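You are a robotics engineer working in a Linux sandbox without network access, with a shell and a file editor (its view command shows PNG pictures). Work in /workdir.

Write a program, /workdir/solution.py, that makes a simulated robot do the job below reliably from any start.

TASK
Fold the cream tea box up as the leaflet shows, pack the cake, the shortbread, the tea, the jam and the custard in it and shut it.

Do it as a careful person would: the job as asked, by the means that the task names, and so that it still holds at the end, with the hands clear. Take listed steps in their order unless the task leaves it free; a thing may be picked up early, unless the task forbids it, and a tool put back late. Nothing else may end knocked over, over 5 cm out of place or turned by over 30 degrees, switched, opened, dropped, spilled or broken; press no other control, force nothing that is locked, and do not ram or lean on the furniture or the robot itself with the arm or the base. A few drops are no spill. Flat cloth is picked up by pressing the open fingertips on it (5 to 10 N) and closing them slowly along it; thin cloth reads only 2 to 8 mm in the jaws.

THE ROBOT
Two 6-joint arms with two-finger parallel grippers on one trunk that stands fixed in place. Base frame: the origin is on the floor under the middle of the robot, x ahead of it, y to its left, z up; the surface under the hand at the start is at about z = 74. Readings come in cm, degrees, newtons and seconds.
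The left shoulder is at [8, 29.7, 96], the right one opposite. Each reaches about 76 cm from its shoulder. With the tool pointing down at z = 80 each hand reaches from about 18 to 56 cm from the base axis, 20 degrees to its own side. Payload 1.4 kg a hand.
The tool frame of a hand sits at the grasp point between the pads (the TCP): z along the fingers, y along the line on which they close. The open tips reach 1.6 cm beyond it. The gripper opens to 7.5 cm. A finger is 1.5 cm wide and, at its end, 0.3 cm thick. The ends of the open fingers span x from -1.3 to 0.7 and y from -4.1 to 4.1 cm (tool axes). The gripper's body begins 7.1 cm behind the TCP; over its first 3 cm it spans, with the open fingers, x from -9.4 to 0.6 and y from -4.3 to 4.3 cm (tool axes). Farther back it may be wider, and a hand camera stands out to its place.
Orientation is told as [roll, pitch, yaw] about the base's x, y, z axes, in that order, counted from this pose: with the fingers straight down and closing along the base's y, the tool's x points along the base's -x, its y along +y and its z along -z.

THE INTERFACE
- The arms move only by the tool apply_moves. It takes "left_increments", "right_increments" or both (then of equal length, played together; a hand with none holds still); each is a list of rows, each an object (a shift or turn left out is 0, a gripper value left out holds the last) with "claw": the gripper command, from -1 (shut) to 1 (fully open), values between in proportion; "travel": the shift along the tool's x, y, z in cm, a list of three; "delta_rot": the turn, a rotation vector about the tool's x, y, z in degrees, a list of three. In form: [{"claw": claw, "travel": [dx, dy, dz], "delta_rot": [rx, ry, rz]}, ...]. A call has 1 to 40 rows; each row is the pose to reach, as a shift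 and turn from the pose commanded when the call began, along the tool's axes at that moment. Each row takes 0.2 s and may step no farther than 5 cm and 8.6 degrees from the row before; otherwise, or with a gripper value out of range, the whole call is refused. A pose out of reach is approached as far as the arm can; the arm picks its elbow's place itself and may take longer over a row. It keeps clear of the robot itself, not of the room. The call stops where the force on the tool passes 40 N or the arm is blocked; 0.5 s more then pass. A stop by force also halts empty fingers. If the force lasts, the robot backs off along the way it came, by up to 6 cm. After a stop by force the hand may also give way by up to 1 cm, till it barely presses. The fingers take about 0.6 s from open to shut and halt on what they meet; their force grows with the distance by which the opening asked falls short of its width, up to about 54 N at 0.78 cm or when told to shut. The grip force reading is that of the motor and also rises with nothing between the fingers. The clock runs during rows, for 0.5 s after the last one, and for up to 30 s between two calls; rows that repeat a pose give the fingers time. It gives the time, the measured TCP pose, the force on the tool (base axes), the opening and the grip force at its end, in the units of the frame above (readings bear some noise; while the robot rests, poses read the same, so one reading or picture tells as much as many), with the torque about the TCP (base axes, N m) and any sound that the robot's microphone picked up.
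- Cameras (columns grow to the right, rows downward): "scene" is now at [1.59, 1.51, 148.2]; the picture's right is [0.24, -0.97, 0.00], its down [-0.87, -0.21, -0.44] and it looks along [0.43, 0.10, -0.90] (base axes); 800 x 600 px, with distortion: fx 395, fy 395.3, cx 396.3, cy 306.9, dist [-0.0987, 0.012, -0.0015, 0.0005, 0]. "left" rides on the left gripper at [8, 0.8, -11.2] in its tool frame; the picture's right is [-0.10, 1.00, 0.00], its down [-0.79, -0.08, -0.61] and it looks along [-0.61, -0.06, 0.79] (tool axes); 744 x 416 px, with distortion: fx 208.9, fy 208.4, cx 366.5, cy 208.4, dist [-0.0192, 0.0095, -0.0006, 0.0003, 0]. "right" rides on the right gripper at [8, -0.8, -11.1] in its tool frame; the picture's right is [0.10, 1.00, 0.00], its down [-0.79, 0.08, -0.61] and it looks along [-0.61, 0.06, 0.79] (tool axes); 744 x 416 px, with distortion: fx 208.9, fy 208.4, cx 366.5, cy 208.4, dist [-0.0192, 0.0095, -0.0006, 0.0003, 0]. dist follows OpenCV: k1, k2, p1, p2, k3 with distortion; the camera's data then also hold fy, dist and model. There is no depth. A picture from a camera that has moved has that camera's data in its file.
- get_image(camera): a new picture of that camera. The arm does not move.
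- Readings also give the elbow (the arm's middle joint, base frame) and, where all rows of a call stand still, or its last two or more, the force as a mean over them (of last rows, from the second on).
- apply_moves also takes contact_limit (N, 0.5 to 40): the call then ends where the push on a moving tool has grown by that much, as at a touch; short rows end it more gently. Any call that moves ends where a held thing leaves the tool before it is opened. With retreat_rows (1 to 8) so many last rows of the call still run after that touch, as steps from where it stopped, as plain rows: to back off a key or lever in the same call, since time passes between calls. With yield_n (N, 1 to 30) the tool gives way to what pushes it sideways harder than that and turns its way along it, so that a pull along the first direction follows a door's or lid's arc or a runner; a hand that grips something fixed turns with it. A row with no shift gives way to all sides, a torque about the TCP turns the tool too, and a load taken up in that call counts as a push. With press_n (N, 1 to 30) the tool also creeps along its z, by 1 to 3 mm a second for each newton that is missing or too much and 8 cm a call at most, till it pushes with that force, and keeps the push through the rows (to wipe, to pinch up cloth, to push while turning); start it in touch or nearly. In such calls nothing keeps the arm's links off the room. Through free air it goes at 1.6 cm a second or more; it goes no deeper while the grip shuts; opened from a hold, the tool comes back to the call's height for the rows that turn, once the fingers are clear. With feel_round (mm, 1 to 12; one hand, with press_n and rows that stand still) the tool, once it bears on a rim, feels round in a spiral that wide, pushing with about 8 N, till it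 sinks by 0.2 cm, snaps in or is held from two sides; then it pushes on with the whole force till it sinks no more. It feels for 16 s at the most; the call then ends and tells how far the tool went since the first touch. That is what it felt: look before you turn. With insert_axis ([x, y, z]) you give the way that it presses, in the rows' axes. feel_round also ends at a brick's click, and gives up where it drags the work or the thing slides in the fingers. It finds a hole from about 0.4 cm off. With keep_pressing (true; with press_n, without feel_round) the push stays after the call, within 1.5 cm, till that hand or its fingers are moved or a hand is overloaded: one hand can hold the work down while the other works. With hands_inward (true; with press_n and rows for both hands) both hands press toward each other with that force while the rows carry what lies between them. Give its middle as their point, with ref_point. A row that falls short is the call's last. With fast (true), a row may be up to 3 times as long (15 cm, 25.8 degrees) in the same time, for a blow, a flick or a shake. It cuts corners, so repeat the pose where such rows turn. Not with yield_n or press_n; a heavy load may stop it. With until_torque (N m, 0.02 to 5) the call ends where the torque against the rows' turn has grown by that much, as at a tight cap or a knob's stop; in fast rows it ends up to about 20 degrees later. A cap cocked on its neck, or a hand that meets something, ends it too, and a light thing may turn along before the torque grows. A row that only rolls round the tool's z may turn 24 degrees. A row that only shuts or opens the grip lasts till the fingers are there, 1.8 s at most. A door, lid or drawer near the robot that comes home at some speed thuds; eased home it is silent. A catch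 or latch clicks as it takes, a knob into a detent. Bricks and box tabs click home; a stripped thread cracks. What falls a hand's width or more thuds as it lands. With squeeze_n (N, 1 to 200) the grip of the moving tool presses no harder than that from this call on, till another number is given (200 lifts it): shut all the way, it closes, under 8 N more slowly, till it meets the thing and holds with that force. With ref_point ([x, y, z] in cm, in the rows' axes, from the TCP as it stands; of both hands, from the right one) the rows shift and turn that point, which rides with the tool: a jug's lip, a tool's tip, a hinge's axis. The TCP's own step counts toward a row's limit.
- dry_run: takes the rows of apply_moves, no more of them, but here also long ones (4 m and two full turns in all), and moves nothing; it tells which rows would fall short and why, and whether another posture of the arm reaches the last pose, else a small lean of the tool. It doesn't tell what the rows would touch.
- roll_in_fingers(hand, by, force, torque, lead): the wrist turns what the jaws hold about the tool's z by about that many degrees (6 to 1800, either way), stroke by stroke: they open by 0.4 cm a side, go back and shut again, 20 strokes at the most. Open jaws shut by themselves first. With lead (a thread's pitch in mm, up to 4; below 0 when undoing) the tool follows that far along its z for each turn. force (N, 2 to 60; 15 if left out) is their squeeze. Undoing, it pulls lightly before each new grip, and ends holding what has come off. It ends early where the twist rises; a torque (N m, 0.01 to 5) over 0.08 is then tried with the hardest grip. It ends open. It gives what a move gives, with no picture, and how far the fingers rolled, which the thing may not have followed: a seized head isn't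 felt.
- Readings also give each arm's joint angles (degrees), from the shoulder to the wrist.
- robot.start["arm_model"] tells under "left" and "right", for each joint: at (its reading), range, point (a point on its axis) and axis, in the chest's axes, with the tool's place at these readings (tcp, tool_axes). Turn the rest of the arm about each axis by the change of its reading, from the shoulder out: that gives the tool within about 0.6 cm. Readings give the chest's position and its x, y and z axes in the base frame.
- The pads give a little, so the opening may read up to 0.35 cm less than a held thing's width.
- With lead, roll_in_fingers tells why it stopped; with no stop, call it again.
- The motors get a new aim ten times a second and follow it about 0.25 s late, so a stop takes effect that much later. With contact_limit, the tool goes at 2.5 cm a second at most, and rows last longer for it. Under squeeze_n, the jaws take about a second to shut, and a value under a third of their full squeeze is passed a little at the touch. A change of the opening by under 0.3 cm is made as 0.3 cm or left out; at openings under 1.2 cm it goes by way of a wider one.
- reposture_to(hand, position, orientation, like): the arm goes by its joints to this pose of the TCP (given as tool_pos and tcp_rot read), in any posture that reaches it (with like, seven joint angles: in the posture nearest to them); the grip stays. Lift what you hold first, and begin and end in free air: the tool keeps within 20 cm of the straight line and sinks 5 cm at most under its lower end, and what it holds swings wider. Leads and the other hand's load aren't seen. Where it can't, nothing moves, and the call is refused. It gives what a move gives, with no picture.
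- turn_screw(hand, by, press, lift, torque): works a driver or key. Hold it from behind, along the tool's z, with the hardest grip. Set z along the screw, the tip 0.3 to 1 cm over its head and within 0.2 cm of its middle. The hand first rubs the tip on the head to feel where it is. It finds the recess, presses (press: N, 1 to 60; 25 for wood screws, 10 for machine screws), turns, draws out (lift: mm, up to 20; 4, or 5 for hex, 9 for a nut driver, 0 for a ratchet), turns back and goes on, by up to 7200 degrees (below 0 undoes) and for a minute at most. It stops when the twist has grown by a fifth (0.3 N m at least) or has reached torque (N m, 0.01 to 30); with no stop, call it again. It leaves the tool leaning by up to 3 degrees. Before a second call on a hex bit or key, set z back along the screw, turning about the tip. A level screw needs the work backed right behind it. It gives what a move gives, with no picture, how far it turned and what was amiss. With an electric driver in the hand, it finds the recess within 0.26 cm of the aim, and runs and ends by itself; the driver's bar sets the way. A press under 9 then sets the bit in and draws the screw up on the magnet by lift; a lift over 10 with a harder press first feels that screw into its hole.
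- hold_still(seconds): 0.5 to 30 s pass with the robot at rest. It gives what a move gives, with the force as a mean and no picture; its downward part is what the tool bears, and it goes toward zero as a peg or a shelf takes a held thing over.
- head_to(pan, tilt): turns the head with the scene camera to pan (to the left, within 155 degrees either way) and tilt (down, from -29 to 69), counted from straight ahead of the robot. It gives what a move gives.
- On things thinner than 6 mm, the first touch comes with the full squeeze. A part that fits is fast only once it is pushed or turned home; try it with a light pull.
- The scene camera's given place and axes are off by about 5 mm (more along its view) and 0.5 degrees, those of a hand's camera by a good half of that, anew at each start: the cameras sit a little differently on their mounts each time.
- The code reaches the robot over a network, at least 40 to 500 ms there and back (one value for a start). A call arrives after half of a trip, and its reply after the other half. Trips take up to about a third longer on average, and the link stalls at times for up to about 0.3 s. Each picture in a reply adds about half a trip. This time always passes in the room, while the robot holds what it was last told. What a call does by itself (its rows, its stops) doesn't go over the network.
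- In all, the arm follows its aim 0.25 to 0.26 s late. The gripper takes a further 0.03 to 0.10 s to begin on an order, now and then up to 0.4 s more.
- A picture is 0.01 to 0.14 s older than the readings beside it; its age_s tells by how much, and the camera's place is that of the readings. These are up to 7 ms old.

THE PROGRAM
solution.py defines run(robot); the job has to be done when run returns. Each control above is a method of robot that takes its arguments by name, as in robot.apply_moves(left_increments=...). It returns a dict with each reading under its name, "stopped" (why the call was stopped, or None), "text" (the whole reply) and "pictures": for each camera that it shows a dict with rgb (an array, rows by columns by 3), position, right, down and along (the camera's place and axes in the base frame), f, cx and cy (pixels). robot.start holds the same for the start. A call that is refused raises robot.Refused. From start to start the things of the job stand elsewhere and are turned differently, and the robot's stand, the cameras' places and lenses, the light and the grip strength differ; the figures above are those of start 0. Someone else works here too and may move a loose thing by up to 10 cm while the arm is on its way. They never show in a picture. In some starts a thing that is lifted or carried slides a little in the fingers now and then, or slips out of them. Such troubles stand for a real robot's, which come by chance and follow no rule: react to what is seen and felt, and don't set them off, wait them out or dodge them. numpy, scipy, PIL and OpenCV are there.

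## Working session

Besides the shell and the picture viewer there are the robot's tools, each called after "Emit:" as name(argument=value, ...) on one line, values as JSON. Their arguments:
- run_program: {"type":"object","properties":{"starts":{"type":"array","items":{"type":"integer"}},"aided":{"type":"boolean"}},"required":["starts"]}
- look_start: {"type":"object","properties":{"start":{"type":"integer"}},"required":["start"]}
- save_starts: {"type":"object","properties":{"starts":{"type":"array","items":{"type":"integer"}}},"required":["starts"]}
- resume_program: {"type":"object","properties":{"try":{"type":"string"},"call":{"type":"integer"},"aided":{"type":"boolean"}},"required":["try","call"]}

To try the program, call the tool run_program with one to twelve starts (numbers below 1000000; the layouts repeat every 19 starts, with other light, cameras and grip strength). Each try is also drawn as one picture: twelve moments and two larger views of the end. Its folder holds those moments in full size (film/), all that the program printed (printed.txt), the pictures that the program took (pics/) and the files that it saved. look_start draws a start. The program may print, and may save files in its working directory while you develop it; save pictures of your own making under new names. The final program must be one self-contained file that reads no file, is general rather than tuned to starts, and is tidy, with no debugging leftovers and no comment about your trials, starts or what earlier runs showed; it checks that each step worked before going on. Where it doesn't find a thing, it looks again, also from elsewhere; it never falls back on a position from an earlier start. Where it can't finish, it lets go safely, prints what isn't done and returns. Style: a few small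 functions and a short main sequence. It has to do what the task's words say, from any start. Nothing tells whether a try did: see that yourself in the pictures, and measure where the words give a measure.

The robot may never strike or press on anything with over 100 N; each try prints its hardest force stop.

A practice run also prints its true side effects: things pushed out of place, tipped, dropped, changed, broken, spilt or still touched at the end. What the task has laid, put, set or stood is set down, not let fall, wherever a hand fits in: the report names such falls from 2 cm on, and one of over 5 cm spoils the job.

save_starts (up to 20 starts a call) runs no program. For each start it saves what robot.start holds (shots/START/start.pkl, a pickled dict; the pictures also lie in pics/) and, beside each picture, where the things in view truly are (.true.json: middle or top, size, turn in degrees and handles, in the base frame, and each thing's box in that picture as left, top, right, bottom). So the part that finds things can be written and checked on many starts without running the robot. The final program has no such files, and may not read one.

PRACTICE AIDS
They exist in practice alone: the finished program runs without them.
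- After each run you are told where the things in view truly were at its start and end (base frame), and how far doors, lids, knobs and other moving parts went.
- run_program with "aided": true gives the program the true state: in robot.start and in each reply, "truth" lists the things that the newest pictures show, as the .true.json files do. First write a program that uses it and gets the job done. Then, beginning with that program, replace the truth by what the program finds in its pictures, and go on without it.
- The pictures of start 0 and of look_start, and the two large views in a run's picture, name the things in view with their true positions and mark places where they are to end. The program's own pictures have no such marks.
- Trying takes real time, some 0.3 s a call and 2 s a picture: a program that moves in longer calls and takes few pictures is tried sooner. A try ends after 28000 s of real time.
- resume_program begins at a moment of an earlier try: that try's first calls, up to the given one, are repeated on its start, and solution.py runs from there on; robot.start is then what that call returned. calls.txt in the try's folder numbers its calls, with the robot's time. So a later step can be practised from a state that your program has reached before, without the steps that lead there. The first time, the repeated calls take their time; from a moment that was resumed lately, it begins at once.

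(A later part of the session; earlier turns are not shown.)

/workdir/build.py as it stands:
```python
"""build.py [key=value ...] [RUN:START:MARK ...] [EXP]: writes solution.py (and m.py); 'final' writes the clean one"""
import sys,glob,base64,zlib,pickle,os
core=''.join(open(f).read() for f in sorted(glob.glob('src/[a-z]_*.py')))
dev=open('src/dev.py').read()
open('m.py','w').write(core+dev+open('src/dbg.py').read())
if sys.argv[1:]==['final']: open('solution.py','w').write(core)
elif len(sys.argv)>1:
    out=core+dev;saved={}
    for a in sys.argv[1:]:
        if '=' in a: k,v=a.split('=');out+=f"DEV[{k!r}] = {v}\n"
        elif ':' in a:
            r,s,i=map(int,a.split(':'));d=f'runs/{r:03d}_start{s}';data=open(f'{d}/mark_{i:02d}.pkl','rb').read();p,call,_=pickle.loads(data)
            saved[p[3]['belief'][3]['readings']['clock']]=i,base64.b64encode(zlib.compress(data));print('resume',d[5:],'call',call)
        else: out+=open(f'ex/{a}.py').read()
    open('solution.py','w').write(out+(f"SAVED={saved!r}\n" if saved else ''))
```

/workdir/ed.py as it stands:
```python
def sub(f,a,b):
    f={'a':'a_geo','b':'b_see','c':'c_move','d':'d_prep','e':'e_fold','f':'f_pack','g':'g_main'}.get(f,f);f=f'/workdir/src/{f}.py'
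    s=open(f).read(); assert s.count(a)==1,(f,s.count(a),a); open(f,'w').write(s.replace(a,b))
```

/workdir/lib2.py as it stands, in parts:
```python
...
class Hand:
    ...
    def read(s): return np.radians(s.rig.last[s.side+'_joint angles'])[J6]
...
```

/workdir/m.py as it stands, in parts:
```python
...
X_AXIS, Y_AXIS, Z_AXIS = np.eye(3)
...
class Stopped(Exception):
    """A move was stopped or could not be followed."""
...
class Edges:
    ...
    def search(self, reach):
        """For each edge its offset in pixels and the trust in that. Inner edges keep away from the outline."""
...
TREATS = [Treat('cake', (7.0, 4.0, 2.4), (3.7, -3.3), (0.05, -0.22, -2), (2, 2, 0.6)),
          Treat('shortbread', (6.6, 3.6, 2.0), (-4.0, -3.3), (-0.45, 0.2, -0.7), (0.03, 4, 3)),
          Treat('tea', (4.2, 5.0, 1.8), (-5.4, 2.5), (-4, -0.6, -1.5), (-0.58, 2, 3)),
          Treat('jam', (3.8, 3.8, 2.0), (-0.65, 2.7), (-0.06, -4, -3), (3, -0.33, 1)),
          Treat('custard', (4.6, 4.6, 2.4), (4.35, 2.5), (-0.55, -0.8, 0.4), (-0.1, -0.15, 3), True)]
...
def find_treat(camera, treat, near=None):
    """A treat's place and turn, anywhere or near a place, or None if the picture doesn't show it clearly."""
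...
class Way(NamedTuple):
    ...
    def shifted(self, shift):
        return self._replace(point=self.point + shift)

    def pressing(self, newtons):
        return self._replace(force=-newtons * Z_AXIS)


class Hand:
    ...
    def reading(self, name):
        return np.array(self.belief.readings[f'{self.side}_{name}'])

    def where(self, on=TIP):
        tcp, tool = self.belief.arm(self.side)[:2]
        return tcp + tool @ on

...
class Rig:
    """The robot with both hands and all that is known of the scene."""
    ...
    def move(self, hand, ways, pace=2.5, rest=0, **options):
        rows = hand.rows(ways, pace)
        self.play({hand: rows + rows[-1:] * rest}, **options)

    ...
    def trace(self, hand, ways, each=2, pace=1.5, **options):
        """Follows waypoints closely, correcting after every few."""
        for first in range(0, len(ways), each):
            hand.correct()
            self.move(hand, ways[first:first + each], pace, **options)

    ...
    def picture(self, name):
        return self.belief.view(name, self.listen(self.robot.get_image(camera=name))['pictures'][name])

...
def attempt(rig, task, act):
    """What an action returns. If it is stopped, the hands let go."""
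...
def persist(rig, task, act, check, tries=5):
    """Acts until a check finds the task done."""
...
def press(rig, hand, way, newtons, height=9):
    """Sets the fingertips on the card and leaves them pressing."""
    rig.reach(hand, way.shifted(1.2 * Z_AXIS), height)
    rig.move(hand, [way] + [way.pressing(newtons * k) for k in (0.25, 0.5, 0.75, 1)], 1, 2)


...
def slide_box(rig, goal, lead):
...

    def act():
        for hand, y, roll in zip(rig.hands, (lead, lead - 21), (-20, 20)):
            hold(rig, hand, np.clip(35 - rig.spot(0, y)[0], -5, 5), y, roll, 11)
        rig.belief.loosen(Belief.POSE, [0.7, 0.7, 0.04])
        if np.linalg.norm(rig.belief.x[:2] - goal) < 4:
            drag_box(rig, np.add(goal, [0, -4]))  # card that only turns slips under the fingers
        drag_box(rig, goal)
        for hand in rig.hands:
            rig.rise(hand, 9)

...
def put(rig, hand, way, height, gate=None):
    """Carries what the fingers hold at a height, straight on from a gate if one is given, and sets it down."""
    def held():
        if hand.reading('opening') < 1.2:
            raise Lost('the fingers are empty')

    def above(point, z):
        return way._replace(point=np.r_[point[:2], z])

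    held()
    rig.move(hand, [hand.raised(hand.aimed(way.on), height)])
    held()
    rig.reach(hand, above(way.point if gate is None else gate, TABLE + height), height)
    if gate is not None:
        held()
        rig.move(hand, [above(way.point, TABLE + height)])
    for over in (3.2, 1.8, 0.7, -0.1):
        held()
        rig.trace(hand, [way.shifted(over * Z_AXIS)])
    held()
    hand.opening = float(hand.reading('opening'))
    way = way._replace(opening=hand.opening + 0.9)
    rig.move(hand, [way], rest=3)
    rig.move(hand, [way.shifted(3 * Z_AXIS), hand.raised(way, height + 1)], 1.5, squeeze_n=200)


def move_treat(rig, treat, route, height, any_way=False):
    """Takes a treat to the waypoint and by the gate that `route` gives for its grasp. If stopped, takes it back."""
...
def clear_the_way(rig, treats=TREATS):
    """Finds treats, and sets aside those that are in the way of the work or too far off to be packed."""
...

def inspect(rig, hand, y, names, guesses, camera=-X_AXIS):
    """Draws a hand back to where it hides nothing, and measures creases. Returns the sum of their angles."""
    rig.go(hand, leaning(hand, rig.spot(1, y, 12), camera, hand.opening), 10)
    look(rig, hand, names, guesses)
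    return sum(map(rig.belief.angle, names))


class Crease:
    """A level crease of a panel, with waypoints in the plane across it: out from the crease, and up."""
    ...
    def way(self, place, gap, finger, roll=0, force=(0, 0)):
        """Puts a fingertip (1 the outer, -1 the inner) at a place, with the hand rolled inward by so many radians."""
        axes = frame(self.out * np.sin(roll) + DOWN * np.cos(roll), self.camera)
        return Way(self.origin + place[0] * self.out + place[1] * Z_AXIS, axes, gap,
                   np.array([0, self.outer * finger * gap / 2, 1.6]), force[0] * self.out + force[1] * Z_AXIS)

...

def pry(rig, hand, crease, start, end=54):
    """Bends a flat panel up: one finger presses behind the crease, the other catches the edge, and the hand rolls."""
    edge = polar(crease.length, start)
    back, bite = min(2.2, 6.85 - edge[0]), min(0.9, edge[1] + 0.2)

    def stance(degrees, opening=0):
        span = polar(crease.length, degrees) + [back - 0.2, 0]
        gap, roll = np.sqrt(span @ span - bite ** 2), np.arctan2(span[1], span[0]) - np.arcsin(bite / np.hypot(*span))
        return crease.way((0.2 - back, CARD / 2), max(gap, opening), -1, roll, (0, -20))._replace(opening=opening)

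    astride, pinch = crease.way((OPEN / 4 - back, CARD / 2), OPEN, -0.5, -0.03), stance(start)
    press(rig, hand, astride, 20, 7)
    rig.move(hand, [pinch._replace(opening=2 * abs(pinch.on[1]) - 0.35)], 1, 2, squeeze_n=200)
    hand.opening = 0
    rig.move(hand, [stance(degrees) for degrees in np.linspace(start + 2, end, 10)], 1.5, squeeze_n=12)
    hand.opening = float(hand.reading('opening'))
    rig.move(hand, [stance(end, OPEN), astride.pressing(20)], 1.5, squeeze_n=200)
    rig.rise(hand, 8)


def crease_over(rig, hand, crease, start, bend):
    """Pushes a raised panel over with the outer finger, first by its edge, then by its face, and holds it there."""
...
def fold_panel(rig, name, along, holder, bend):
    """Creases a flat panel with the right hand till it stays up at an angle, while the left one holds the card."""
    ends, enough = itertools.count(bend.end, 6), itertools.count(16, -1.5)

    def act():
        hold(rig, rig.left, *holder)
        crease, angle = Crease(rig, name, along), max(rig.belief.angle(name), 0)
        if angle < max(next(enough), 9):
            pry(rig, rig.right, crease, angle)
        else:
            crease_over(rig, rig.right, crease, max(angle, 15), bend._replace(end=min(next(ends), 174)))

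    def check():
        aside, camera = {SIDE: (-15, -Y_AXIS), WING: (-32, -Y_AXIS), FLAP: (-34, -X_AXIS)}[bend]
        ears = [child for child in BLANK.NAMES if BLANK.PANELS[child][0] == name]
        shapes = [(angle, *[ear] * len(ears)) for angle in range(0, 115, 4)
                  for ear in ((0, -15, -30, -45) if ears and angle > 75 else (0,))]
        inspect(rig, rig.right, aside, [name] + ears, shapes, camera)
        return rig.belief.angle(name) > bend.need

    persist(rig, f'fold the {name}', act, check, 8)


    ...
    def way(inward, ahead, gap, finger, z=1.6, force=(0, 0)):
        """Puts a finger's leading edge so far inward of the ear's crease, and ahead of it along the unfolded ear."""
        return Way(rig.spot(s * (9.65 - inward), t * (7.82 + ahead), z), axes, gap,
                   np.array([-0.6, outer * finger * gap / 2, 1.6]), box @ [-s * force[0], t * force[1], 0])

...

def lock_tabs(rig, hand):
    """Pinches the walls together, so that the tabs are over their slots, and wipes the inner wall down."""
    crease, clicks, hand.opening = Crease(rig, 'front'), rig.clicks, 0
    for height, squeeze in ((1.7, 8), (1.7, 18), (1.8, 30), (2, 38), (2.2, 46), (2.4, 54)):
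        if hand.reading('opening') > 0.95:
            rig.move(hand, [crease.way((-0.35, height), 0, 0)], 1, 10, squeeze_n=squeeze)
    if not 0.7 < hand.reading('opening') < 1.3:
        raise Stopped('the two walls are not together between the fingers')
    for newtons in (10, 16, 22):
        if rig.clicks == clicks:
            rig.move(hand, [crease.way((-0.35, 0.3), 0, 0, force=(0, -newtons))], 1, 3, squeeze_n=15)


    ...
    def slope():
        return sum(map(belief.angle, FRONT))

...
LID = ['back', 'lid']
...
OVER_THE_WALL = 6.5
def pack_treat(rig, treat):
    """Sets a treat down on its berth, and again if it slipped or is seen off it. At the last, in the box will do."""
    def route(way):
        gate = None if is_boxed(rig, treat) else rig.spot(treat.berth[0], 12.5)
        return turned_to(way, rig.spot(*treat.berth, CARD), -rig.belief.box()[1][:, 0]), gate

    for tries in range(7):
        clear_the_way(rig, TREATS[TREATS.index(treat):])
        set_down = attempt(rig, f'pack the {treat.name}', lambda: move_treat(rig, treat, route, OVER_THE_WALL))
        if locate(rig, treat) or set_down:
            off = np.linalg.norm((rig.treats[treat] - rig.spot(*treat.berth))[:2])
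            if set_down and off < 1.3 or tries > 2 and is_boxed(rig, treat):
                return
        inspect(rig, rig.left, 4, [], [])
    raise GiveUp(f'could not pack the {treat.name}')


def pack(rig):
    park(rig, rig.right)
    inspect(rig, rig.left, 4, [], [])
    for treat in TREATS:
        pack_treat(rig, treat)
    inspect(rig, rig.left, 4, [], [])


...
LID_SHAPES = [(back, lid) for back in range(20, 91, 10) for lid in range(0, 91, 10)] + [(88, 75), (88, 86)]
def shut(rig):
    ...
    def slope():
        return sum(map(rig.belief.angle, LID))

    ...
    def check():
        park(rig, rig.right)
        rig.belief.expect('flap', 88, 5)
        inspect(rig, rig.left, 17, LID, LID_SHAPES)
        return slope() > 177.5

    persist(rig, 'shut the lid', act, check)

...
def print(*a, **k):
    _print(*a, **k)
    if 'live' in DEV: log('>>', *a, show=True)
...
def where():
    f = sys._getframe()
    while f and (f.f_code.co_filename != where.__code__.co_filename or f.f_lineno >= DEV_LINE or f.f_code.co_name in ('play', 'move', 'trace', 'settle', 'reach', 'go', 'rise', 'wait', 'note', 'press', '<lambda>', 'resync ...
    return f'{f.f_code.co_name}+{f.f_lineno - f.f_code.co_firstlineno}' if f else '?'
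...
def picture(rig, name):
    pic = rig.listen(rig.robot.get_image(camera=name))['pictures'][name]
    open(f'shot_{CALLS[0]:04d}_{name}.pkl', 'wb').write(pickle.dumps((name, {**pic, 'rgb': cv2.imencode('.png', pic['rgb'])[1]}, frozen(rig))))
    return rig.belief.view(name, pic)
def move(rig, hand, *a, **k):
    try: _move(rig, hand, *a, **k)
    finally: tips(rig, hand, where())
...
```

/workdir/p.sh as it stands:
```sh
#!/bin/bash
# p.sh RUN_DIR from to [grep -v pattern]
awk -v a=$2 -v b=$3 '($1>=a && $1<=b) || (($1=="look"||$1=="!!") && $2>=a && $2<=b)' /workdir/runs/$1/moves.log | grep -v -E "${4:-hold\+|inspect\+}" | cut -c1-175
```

```bash
cd /workdir; cp -r src src_old77; cat > e1.py <<'EOF'
from ed import sub
sub('e','''def pry(rig, hand, crease, start, end=54):''','''def pry(rig, hand, crease, start, end=56):''')
sub('e','min(0.9, edge[1] + 0.2)','min(0.9, edge[1] + 0.42)')
sub('e','OPEN, -0.5, -0.03), stance(start)','OPEN, -0.5, -0.045), stance(start)')
sub('e','''    rig.move(hand, [pinch._replace(opening=2 * abs(pinch.on[1]) - 0.35)], 1, 2, squeeze_n=200)
''','''    for bite in (0.35, 0.7, 1.05):
        rig.move(hand, [pinch._replace(opening=2 * abs(pinch.on[1]) - bite)], 1, 2, squeeze_n=200)
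        if hand.reading('gripper_force') > 9:
            break
'''.replace('for bite in','for tighter in').replace('- bite)]','- tighter)]'))
sub('e','''    ends, enough = itertools.count(bend.end, 6), itertools.count(16, -1.5)
''','''    ends, enough = itertools.count(bend.end + 6, 6), itertools.chain((16, 15, 14), itertools.cycle((10, 18)))
''')
sub('e','''        if angle < max(next(enough), 9):
            pry(rig, rig.right, crease, angle)
        else:
            crease_over(rig, rig.right, crease, max(angle, 15), bend._replace(end=min(next(ends), 174)))
''','''        if angle < next(enough):
            pry(rig, rig.right, crease, angle)
        else:
            end = min(next(ends), 174) if angle > 32 else bend.end
            crease_over(rig, rig.right, crease, max(angle, 15), bend._replace(end=end))
''')
sub('e',"persist(rig, f'fold the {name}', act, check, 8)","persist(rig, f'fold the {name}', act, check, 14)")
sub('e','''def lock_tabs(rig, hand):
    """Pinches the walls together, so that the tabs are over their slots, and wipes the inner wall down."""
    crease, clicks, hand.opening = Crease(rig, 'front'), rig.clicks, 0
    for height, squeeze in ((1.7, 8), (1.7, 18), (1.8, 30), (2, 38), (2.2, 46), (2.4, 54)):
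        if hand.reading('opening') > 0.95:
            rig.move(hand, [crease.way((-0.35, height), 0, 0)], 1, 10, squeeze_n=squeeze)
    if not 0.7 < hand.reading('opening') < 1.3:
        raise Stopped('the two walls are not together between the fingers')
    for newtons in (10, 16, 22):
        if rig.clicks == clicks:
            rig.move(hand, [crease.way((-0.35, 0.3), 0, 0, force=(0, -newtons))], 1, 3, squeeze_n=15)
''','''def pinch_walls(rig, hand, crease):
    """Squeezes the front and inner walls together, rocking the tabs off the floor. True if a light squeeze did it."""
    hand.opening = 0
    for squeeze, height, roll in ((8, 1.7, 0), (16, 1.7, 0), (28, 1.9, -0.16), (36, 2, -0.08), (46, 2.2, 0)):
        rig.move(hand, [crease.way((-0.35, height), 0, 0, roll)], 1, 10, squeeze_n=squeeze)
        if hand.reading('opening') < 0.98:
            return squeeze < 20


def lock_tabs(rig, hand):
    """Pinches the walls together, so that the tabs are over their slots, and wipes the inner wall down."""
    crease, clicks = Crease(rig, 'front'), rig.clicks
    for _ in range(4):
        if pinch_walls(rig, hand, crease):
            break
        hand.opening = float(hand.reading('opening'))
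        rig.move(hand, [crease.way((0.2, 1.9), hand.opening + 0.9, 1)], 1, 3, squeeze_n=200)
    if not 0.7 < hand.reading('opening') < 1:
        raise Stopped('the two walls are not together between the fingers')
    for newtons in (10, 16, 22):
        if rig.clicks == clicks:
            rig.move(hand, [crease.way((-0.35, 0.3), 0, 0, force=(0, -newtons))], 1, 3, squeeze_n=16)
''')
sub('e','def inspect(rig, hand, y, names, guesses, camera=-X_AXIS):','def inspect(rig, hand, y, names=(), guesses=(), camera=-X_AXIS):')
sub('d','''    rig.move(hand, [way] + [way.pressing(newtons * k) for k in (0.25, 0.5, 0.75, 1)], 1, 2)''','''    rig.move(hand, [way.pressing(push) for push in np.linspace(0, newtons, 7)], 0.35, 2)''')
sub('d','''        rig.trace(hand, [way.shifted(over * Z_AXIS)])
    held()
''','''        rig.trace(hand, [way.shifted(over * Z_AXIS)])
        if (hand.where(way.on) - way.point)[2] > over + 1.2:
            raise Stopped('something is in the way underneath')
    held()
''')
sub('f','''    for tries in range(7):
        clear_the_way(rig, TREATS[TREATS.index(treat):])
        set_down = attempt(rig, f'pack the {treat.name}', lambda: move_treat(rig, treat, route, OVER_THE_WALL))
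''','''    def act():
        inspect(rig, rig.left, 4)
        return move_treat(rig, treat, route, OVER_THE_WALL)

    for tries in range(9):
        clear_the_way(rig, TREATS[TREATS.index(treat):])
        set_down = attempt(rig, f'pack the {treat.name}', act)
''')
sub('f','''                return
        inspect(rig, rig.left, 4, [], [])
''','''                return
''')
sub('f','''    inspect(rig, rig.left, 4, [], [])
    for treat in TREATS:
        pack_treat(rig, treat)
    inspect(rig, rig.left, 4, [], [])
''','''    for treat in TREATS:
        pack_treat(rig, treat)
    attempt(rig, 'look at the box', lambda: inspect(rig, rig.left, 4))
''')
sub('f','''        inspect(rig, rig.left, 17, LID, LID_SHAPES)
        return slope() > 177.5
''','''        inspect(rig, rig.left, 17, LID, LID_SHAPES)
        camera = rig.picture('scene')
        return slope() > 177.5 and all(find_treat(camera, treat) is None for treat in TREATS[:3])
''')
EOF
python3 e1.py; grep -n "squeeze_n=3.5" src/*.py; mkdir -p ex; cat > ex/firm.py <<'EOF'

_mv = Rig.move
def _firm(rig, hand, *a, **k):
    if k.get('squeeze_n') == 3.5: k['squeeze_n'] = 6.5
    return _mv(rig, hand, *a, **k)
Rig.move = _firm
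EOF
python3 build.py cheat=0 stop=6 firm
```

```text
src/d_prep.py:332:    rig.move(hand, [way._replace(opening=0)], rest=8, squeeze_n=3.5)
```

Emit:
run_program(starts=[19], aided=true)

```text
start 19: the program ran to its end; ended at 105 s after 63 calls; force stops 0; side effects: none; picture: runs/078_start19/film.png
truly, at the start (base frame, cm): cream tea box middle [34.6, -9.9, 74.1], turned -153.0 degrees; cake middle [31.2, 29.9, 75.2], turned 89.0 degrees; cream tea box inside top [34.7, -10.1, 74.3], turned -153.0 degrees; shortbread middle [32.8, 17.8, 75.0], turned 20.0 degrees; tea middle [40.6, 28.5, 74.9], turned -159.0 degrees; jam middle [34.2, 39.2, 75.0], turned -42.0 degrees; custard middle [20.8, 15.1, 75.2], turned -172.0 degrees; cream tea box front wall middle [29.7, -0.3, 74.1], turned to -0.0 degrees (shut 90.0, open 0.0); cream tea box wall top middle [28.3, 2.4, 74.1], turned to -0.0 degrees (shut 90.0, open 0.0); cream tea box inner wall middle [27.0, 5.0, 74.1], turned to -0.0 degrees (shut 90.0, open 0.0); cream tea box right front ear middle [18.8, -6.0, 74.1], turned to -0.0 degrees (shut 90.0, open 0.0); cream tea box right side middle [23.7, -15.5, 74.1], turned to 0.0 degrees (shut 90.0, open 0.0); cream tea box left front ear middle [40.7, 5.2, 74.1], turned to -0.0 degrees (shut 90.0, open 0.0); cream tea box left side middle [45.6, -4.3, 74.1], turned to 0.0 degrees (shut 90.0, open 0.0); cream tea box back wall middle [39.6, -19.6, 74.1], turned to -0.0 degrees (shut 90.0, open 0.0); cream tea box right back ear middle [28.6, -25.1, 74.1], turned to 0.0 degrees (shut 90.0, open 0.0)
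truly, at the end (base frame, cm): cream tea box middle [34.6, -9.9, 74.1], turned -153.0 degrees; cake middle [31.2, 29.9, 75.2], turned 89.0 degrees; cream tea box inside top [34.7, -10.1, 74.3], turned -153.0 degrees; shortbread middle [29.0, 21.0, 75.0], turned -22.0 degrees; tea middle [40.6, 28.5, 74.9], turned -159.0 degrees; jam middle [34.2, 39.2, 75.0], turned -42.0 degrees; custard middle [29.1, 46.5, 75.2], turned -120.0 degrees; cream tea box right lid wing middle [34.4, -34.2, 74.1], turned to 0.0 degrees (shut 90.0, open 0.0); cream tea box right back ear middle [28.6, -25.1, 74.1], turned to 0.0 degrees (shut 90.0, open 0.0); cream tea box lid flap middle [48.7, -37.5, 74.1], turned to 0.0 degrees (shut 90.0, open 0.0); cream tea box lid middle [44.2, -28.8, 74.1], turned to 0.0 degrees (shut 90.0, open 0.0); cream tea box right side middle [23.7, -15.5, 74.1], turned to 0.0 degrees (shut 90.0, open 0.0); cream tea box back wall middle [39.6, -19.6, 74.1], turned to -0.0 degrees (shut 90.0, open 0.0)
truly, parts that move: cream tea box front wall turns from 90 (shut) to 0 (open) degrees: -0 at the start, -0 to -0 on the way, -0 at the end; cream tea box wall top turns from 90 (shut) to 0 (open) degrees: -0 at the start, -0 to -0 on the way, -0 at the end; cream tea box inner wall turns from 90 (shut) to 0 (open) degrees: -0 at the start, -0 to -0 on the way, -0 at the end; cream tea box right front ear turns from 90 (shut) to 0 (open) degrees: -0 at the start, -0 to -0 on the way, -0 at the end; cream tea box right side turns from 90 (shut) to 0 (open) degrees: 0 at the start, 0 to 0 on the way, 0 at the end; cream tea box left front ear turns from 90 (shut) to 0 (open) degrees: -0 at the start, -0 to -0 on the way, -0 at the end; cream tea box left side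 turns from 90 (shut) to 0 (open) degrees: 0 at the start, 0 to 0 on the way, 0 at the end; cream tea box back wall turns from 90 (shut) to 0 (open) degrees: -0 at the start, -0 to -0 on the way, -0 at the end
```

```bash
cd /workdir; ./p.sh 078_start19 32 63 | grep -E "pick\+12|put\+(10|12|19|2)|!!"
```

```text
35 pick+12 l aim [-0.9 28.5 0.6] tips [0.5 30.2 0.3] [-2.4 27.1 0.3] F [-1. 1. 3.] w 4.29 8.6 |
36 put+10 l aim [-0.9 28.5 4.1] tips [1.1 29.1 4.2] [-1.8 26. 4.2] F [1. -0. -2.] w 4.29 8.4 | cus [21.8 14.4 79.] tilt2
38 put+12 l aim [21.1 53.2 4.1] tips [20.7 55.4 4.1] [21.4 51.1 4.1] F [-3. 0. 1.] w 4.29 8.5 | cus [29.2 46.7 79.] tilt1
43 put+24 l aim [21.1 53.2 0.3] tips [20.5 55.7 0.2] [21.4 50.6 0.2] F [-1. 0. 0.] w 5.21 0.1 |
44 put+25 l aim [21.1 53.2 5.1] tips [21. 55.8 4.9] [21.8 50.6 4.9] F [0. 0. -3.] w 5.21 0.0 |
53 pick+12 l aim [11.2 25.7 0.4] tips [11.3 27.5 0.2] [11. 23.9 0.2] F [0. -1. 2.] w 3.57 7.0 | sho [32.7 18.1 75.] 
54 put+10 l aim [11.2 25.7 4.] tips [12. 26.8 4.1] [11.7 23.3 4.2] F [-1. -0. -2.] w 3.57 6.4 | sho [33.6 17.8 78.9] tilt1
60 put+24 l aim [9.2 30.2 0.2] tips [11. 31.6 0.2] [7.7 28.7 0.2] F [1. -1. -0.] w 4.45 0.0 |
61 put+25 l aim [9.2 30.2 5.] tips [11.3 31.3 5.2] [7.9 28.3 5.2] F [1. 0. -2.] w 4.45 0.1 |
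```

```bash
cd /workdir; ls runs/077_start19 | grep -v -E "^(shot|look|mark)_"; grep -rn -o -h "squeeze_n=[0-9.]*" lib*.py src_old7/*.py ex/*.py | sed 's/.*squeeze/squeeze/' | sort | uniq -c; cat > t30.py <<'EOF'
"""grip readings while carrying"""
import sys,glob,re
for d in sorted(sum([glob.glob(f'runs/{int(r):03d}_start*') for r in sys.argv[1:]],[])):
    L=open(d+'/moves.log').read().split('\n'); out=[]
    for i,l in enumerate(L):
        if re.match(r'\d+ pick\+12',l):
            seq=[l]+[m for m in L[i+1:i+9] if ' put+1' in m]
            g=[re.search(r' w (\S+) (\S+)',m) for m in seq if not m.startswith(' !!')]
            name=re.search(r'\| .*?(cak|sho|tea|jam|cus)',' '.join(seq[1:2]))
            out.append(f"{name[1] if name else '?'}{float(g[0][2]):.0f}>{min(float(x[2]) for x in g):.0f}"+('!' if any('left the tool' in m for m in seq) else ''))
    print(d[5:],*out)
EOF
python3 t30.py 76 77
```

```text
calls.txt
film
film.png
moves.log
pics
printed.txt
solution.py
steps.log
      4 squeeze_n=
      1 squeeze_n=20
      4 squeeze_n=200
      1 squeeze_n=25
      1 squeeze_n=3.5
      1 squeeze_n=35
      1 squeeze_n=8
076_start12
076_start13
076_start14
076_start15
076_start16
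076_start19
076_start20
076_start23
077_start10 cus7>6 jam6>6 tea6>6 cak2>2 sho6>6 cak6>5 sho6>6 tea6>6 jam6>6 cus8>7
077_start11 jam6>6 cak6>5 tea7>7 cus4>3 sho6>6 cak5>4 sho8>6 tea7>6 jam6>5 cus5>4
077_start15 sho7>6 tea7>7 jam6>5 cak3>2 sho7>7 tea8>7 jam6>5 cus8>7
077_start17 jam5>4 cus7>6 tea7>7 cak3>3 ?7>0! cak7>6 sho6>6 tea6>6 jam6>6 cus4>3
077_start18 cus6>5 tea7>5 cak6>6 cak3>3 cak6>5 sho6>6 tea8>7 jam5>5 cus4>4
077_start19 cus7>3 sho5>0! sho7>0! sho6>6! cak3>3 sho7>7! ?6>0! ?4>4 sho7>6 sho7>6 tea8>5 jam7>4 cus7>7
077_start23 cak3>3 tea7>6 jam3>2
077_start9 cak4>3 sho5>4 jam6>6 cak3>2 sho6>6 tea6>6 jam4>4 cus3>2
```

```bash
cd /workdir; cat > e2.py <<'EOF'
from ed import sub
sub('b','''    """A treat's size, its place in the box, and the bounds of its colour as `against_wood` tells it."""
    name: str
    size: tuple
''','''    """A treat's size, the squeeze it bears, its place in the box, and the bounds of its colour `against_wood`."""
    name: str
    size: tuple
    squeeze: float
''')
sub('b',"(7.0, 4.0, 2.4), (3.7","(7.0, 4.0, 2.4), 3.5, (3.7")
sub('b',"(6.6, 3.6, 2.0), (-4.0","(6.6, 3.6, 2.0), 6, (-4.0")
sub('b',"(4.2, 5.0, 1.8), (-5.4","(4.2, 5.0, 1.8), 6, (-5.4")
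sub('b',"(3.8, 3.8, 2.0), (-0.65","(3.8, 3.8, 2.0), 6, (-0.65")
sub('b',"(4.6, 4.6, 2.4), (4.35","(4.6, 4.6, 2.4), 6, (4.35")
sub('d',"squeeze_n=3.5","squeeze_n=treat.squeeze")
EOF
python3 e2.py; python3 build.py cheat=0; python3 -c "import solution"
```

```text
(no output)
```

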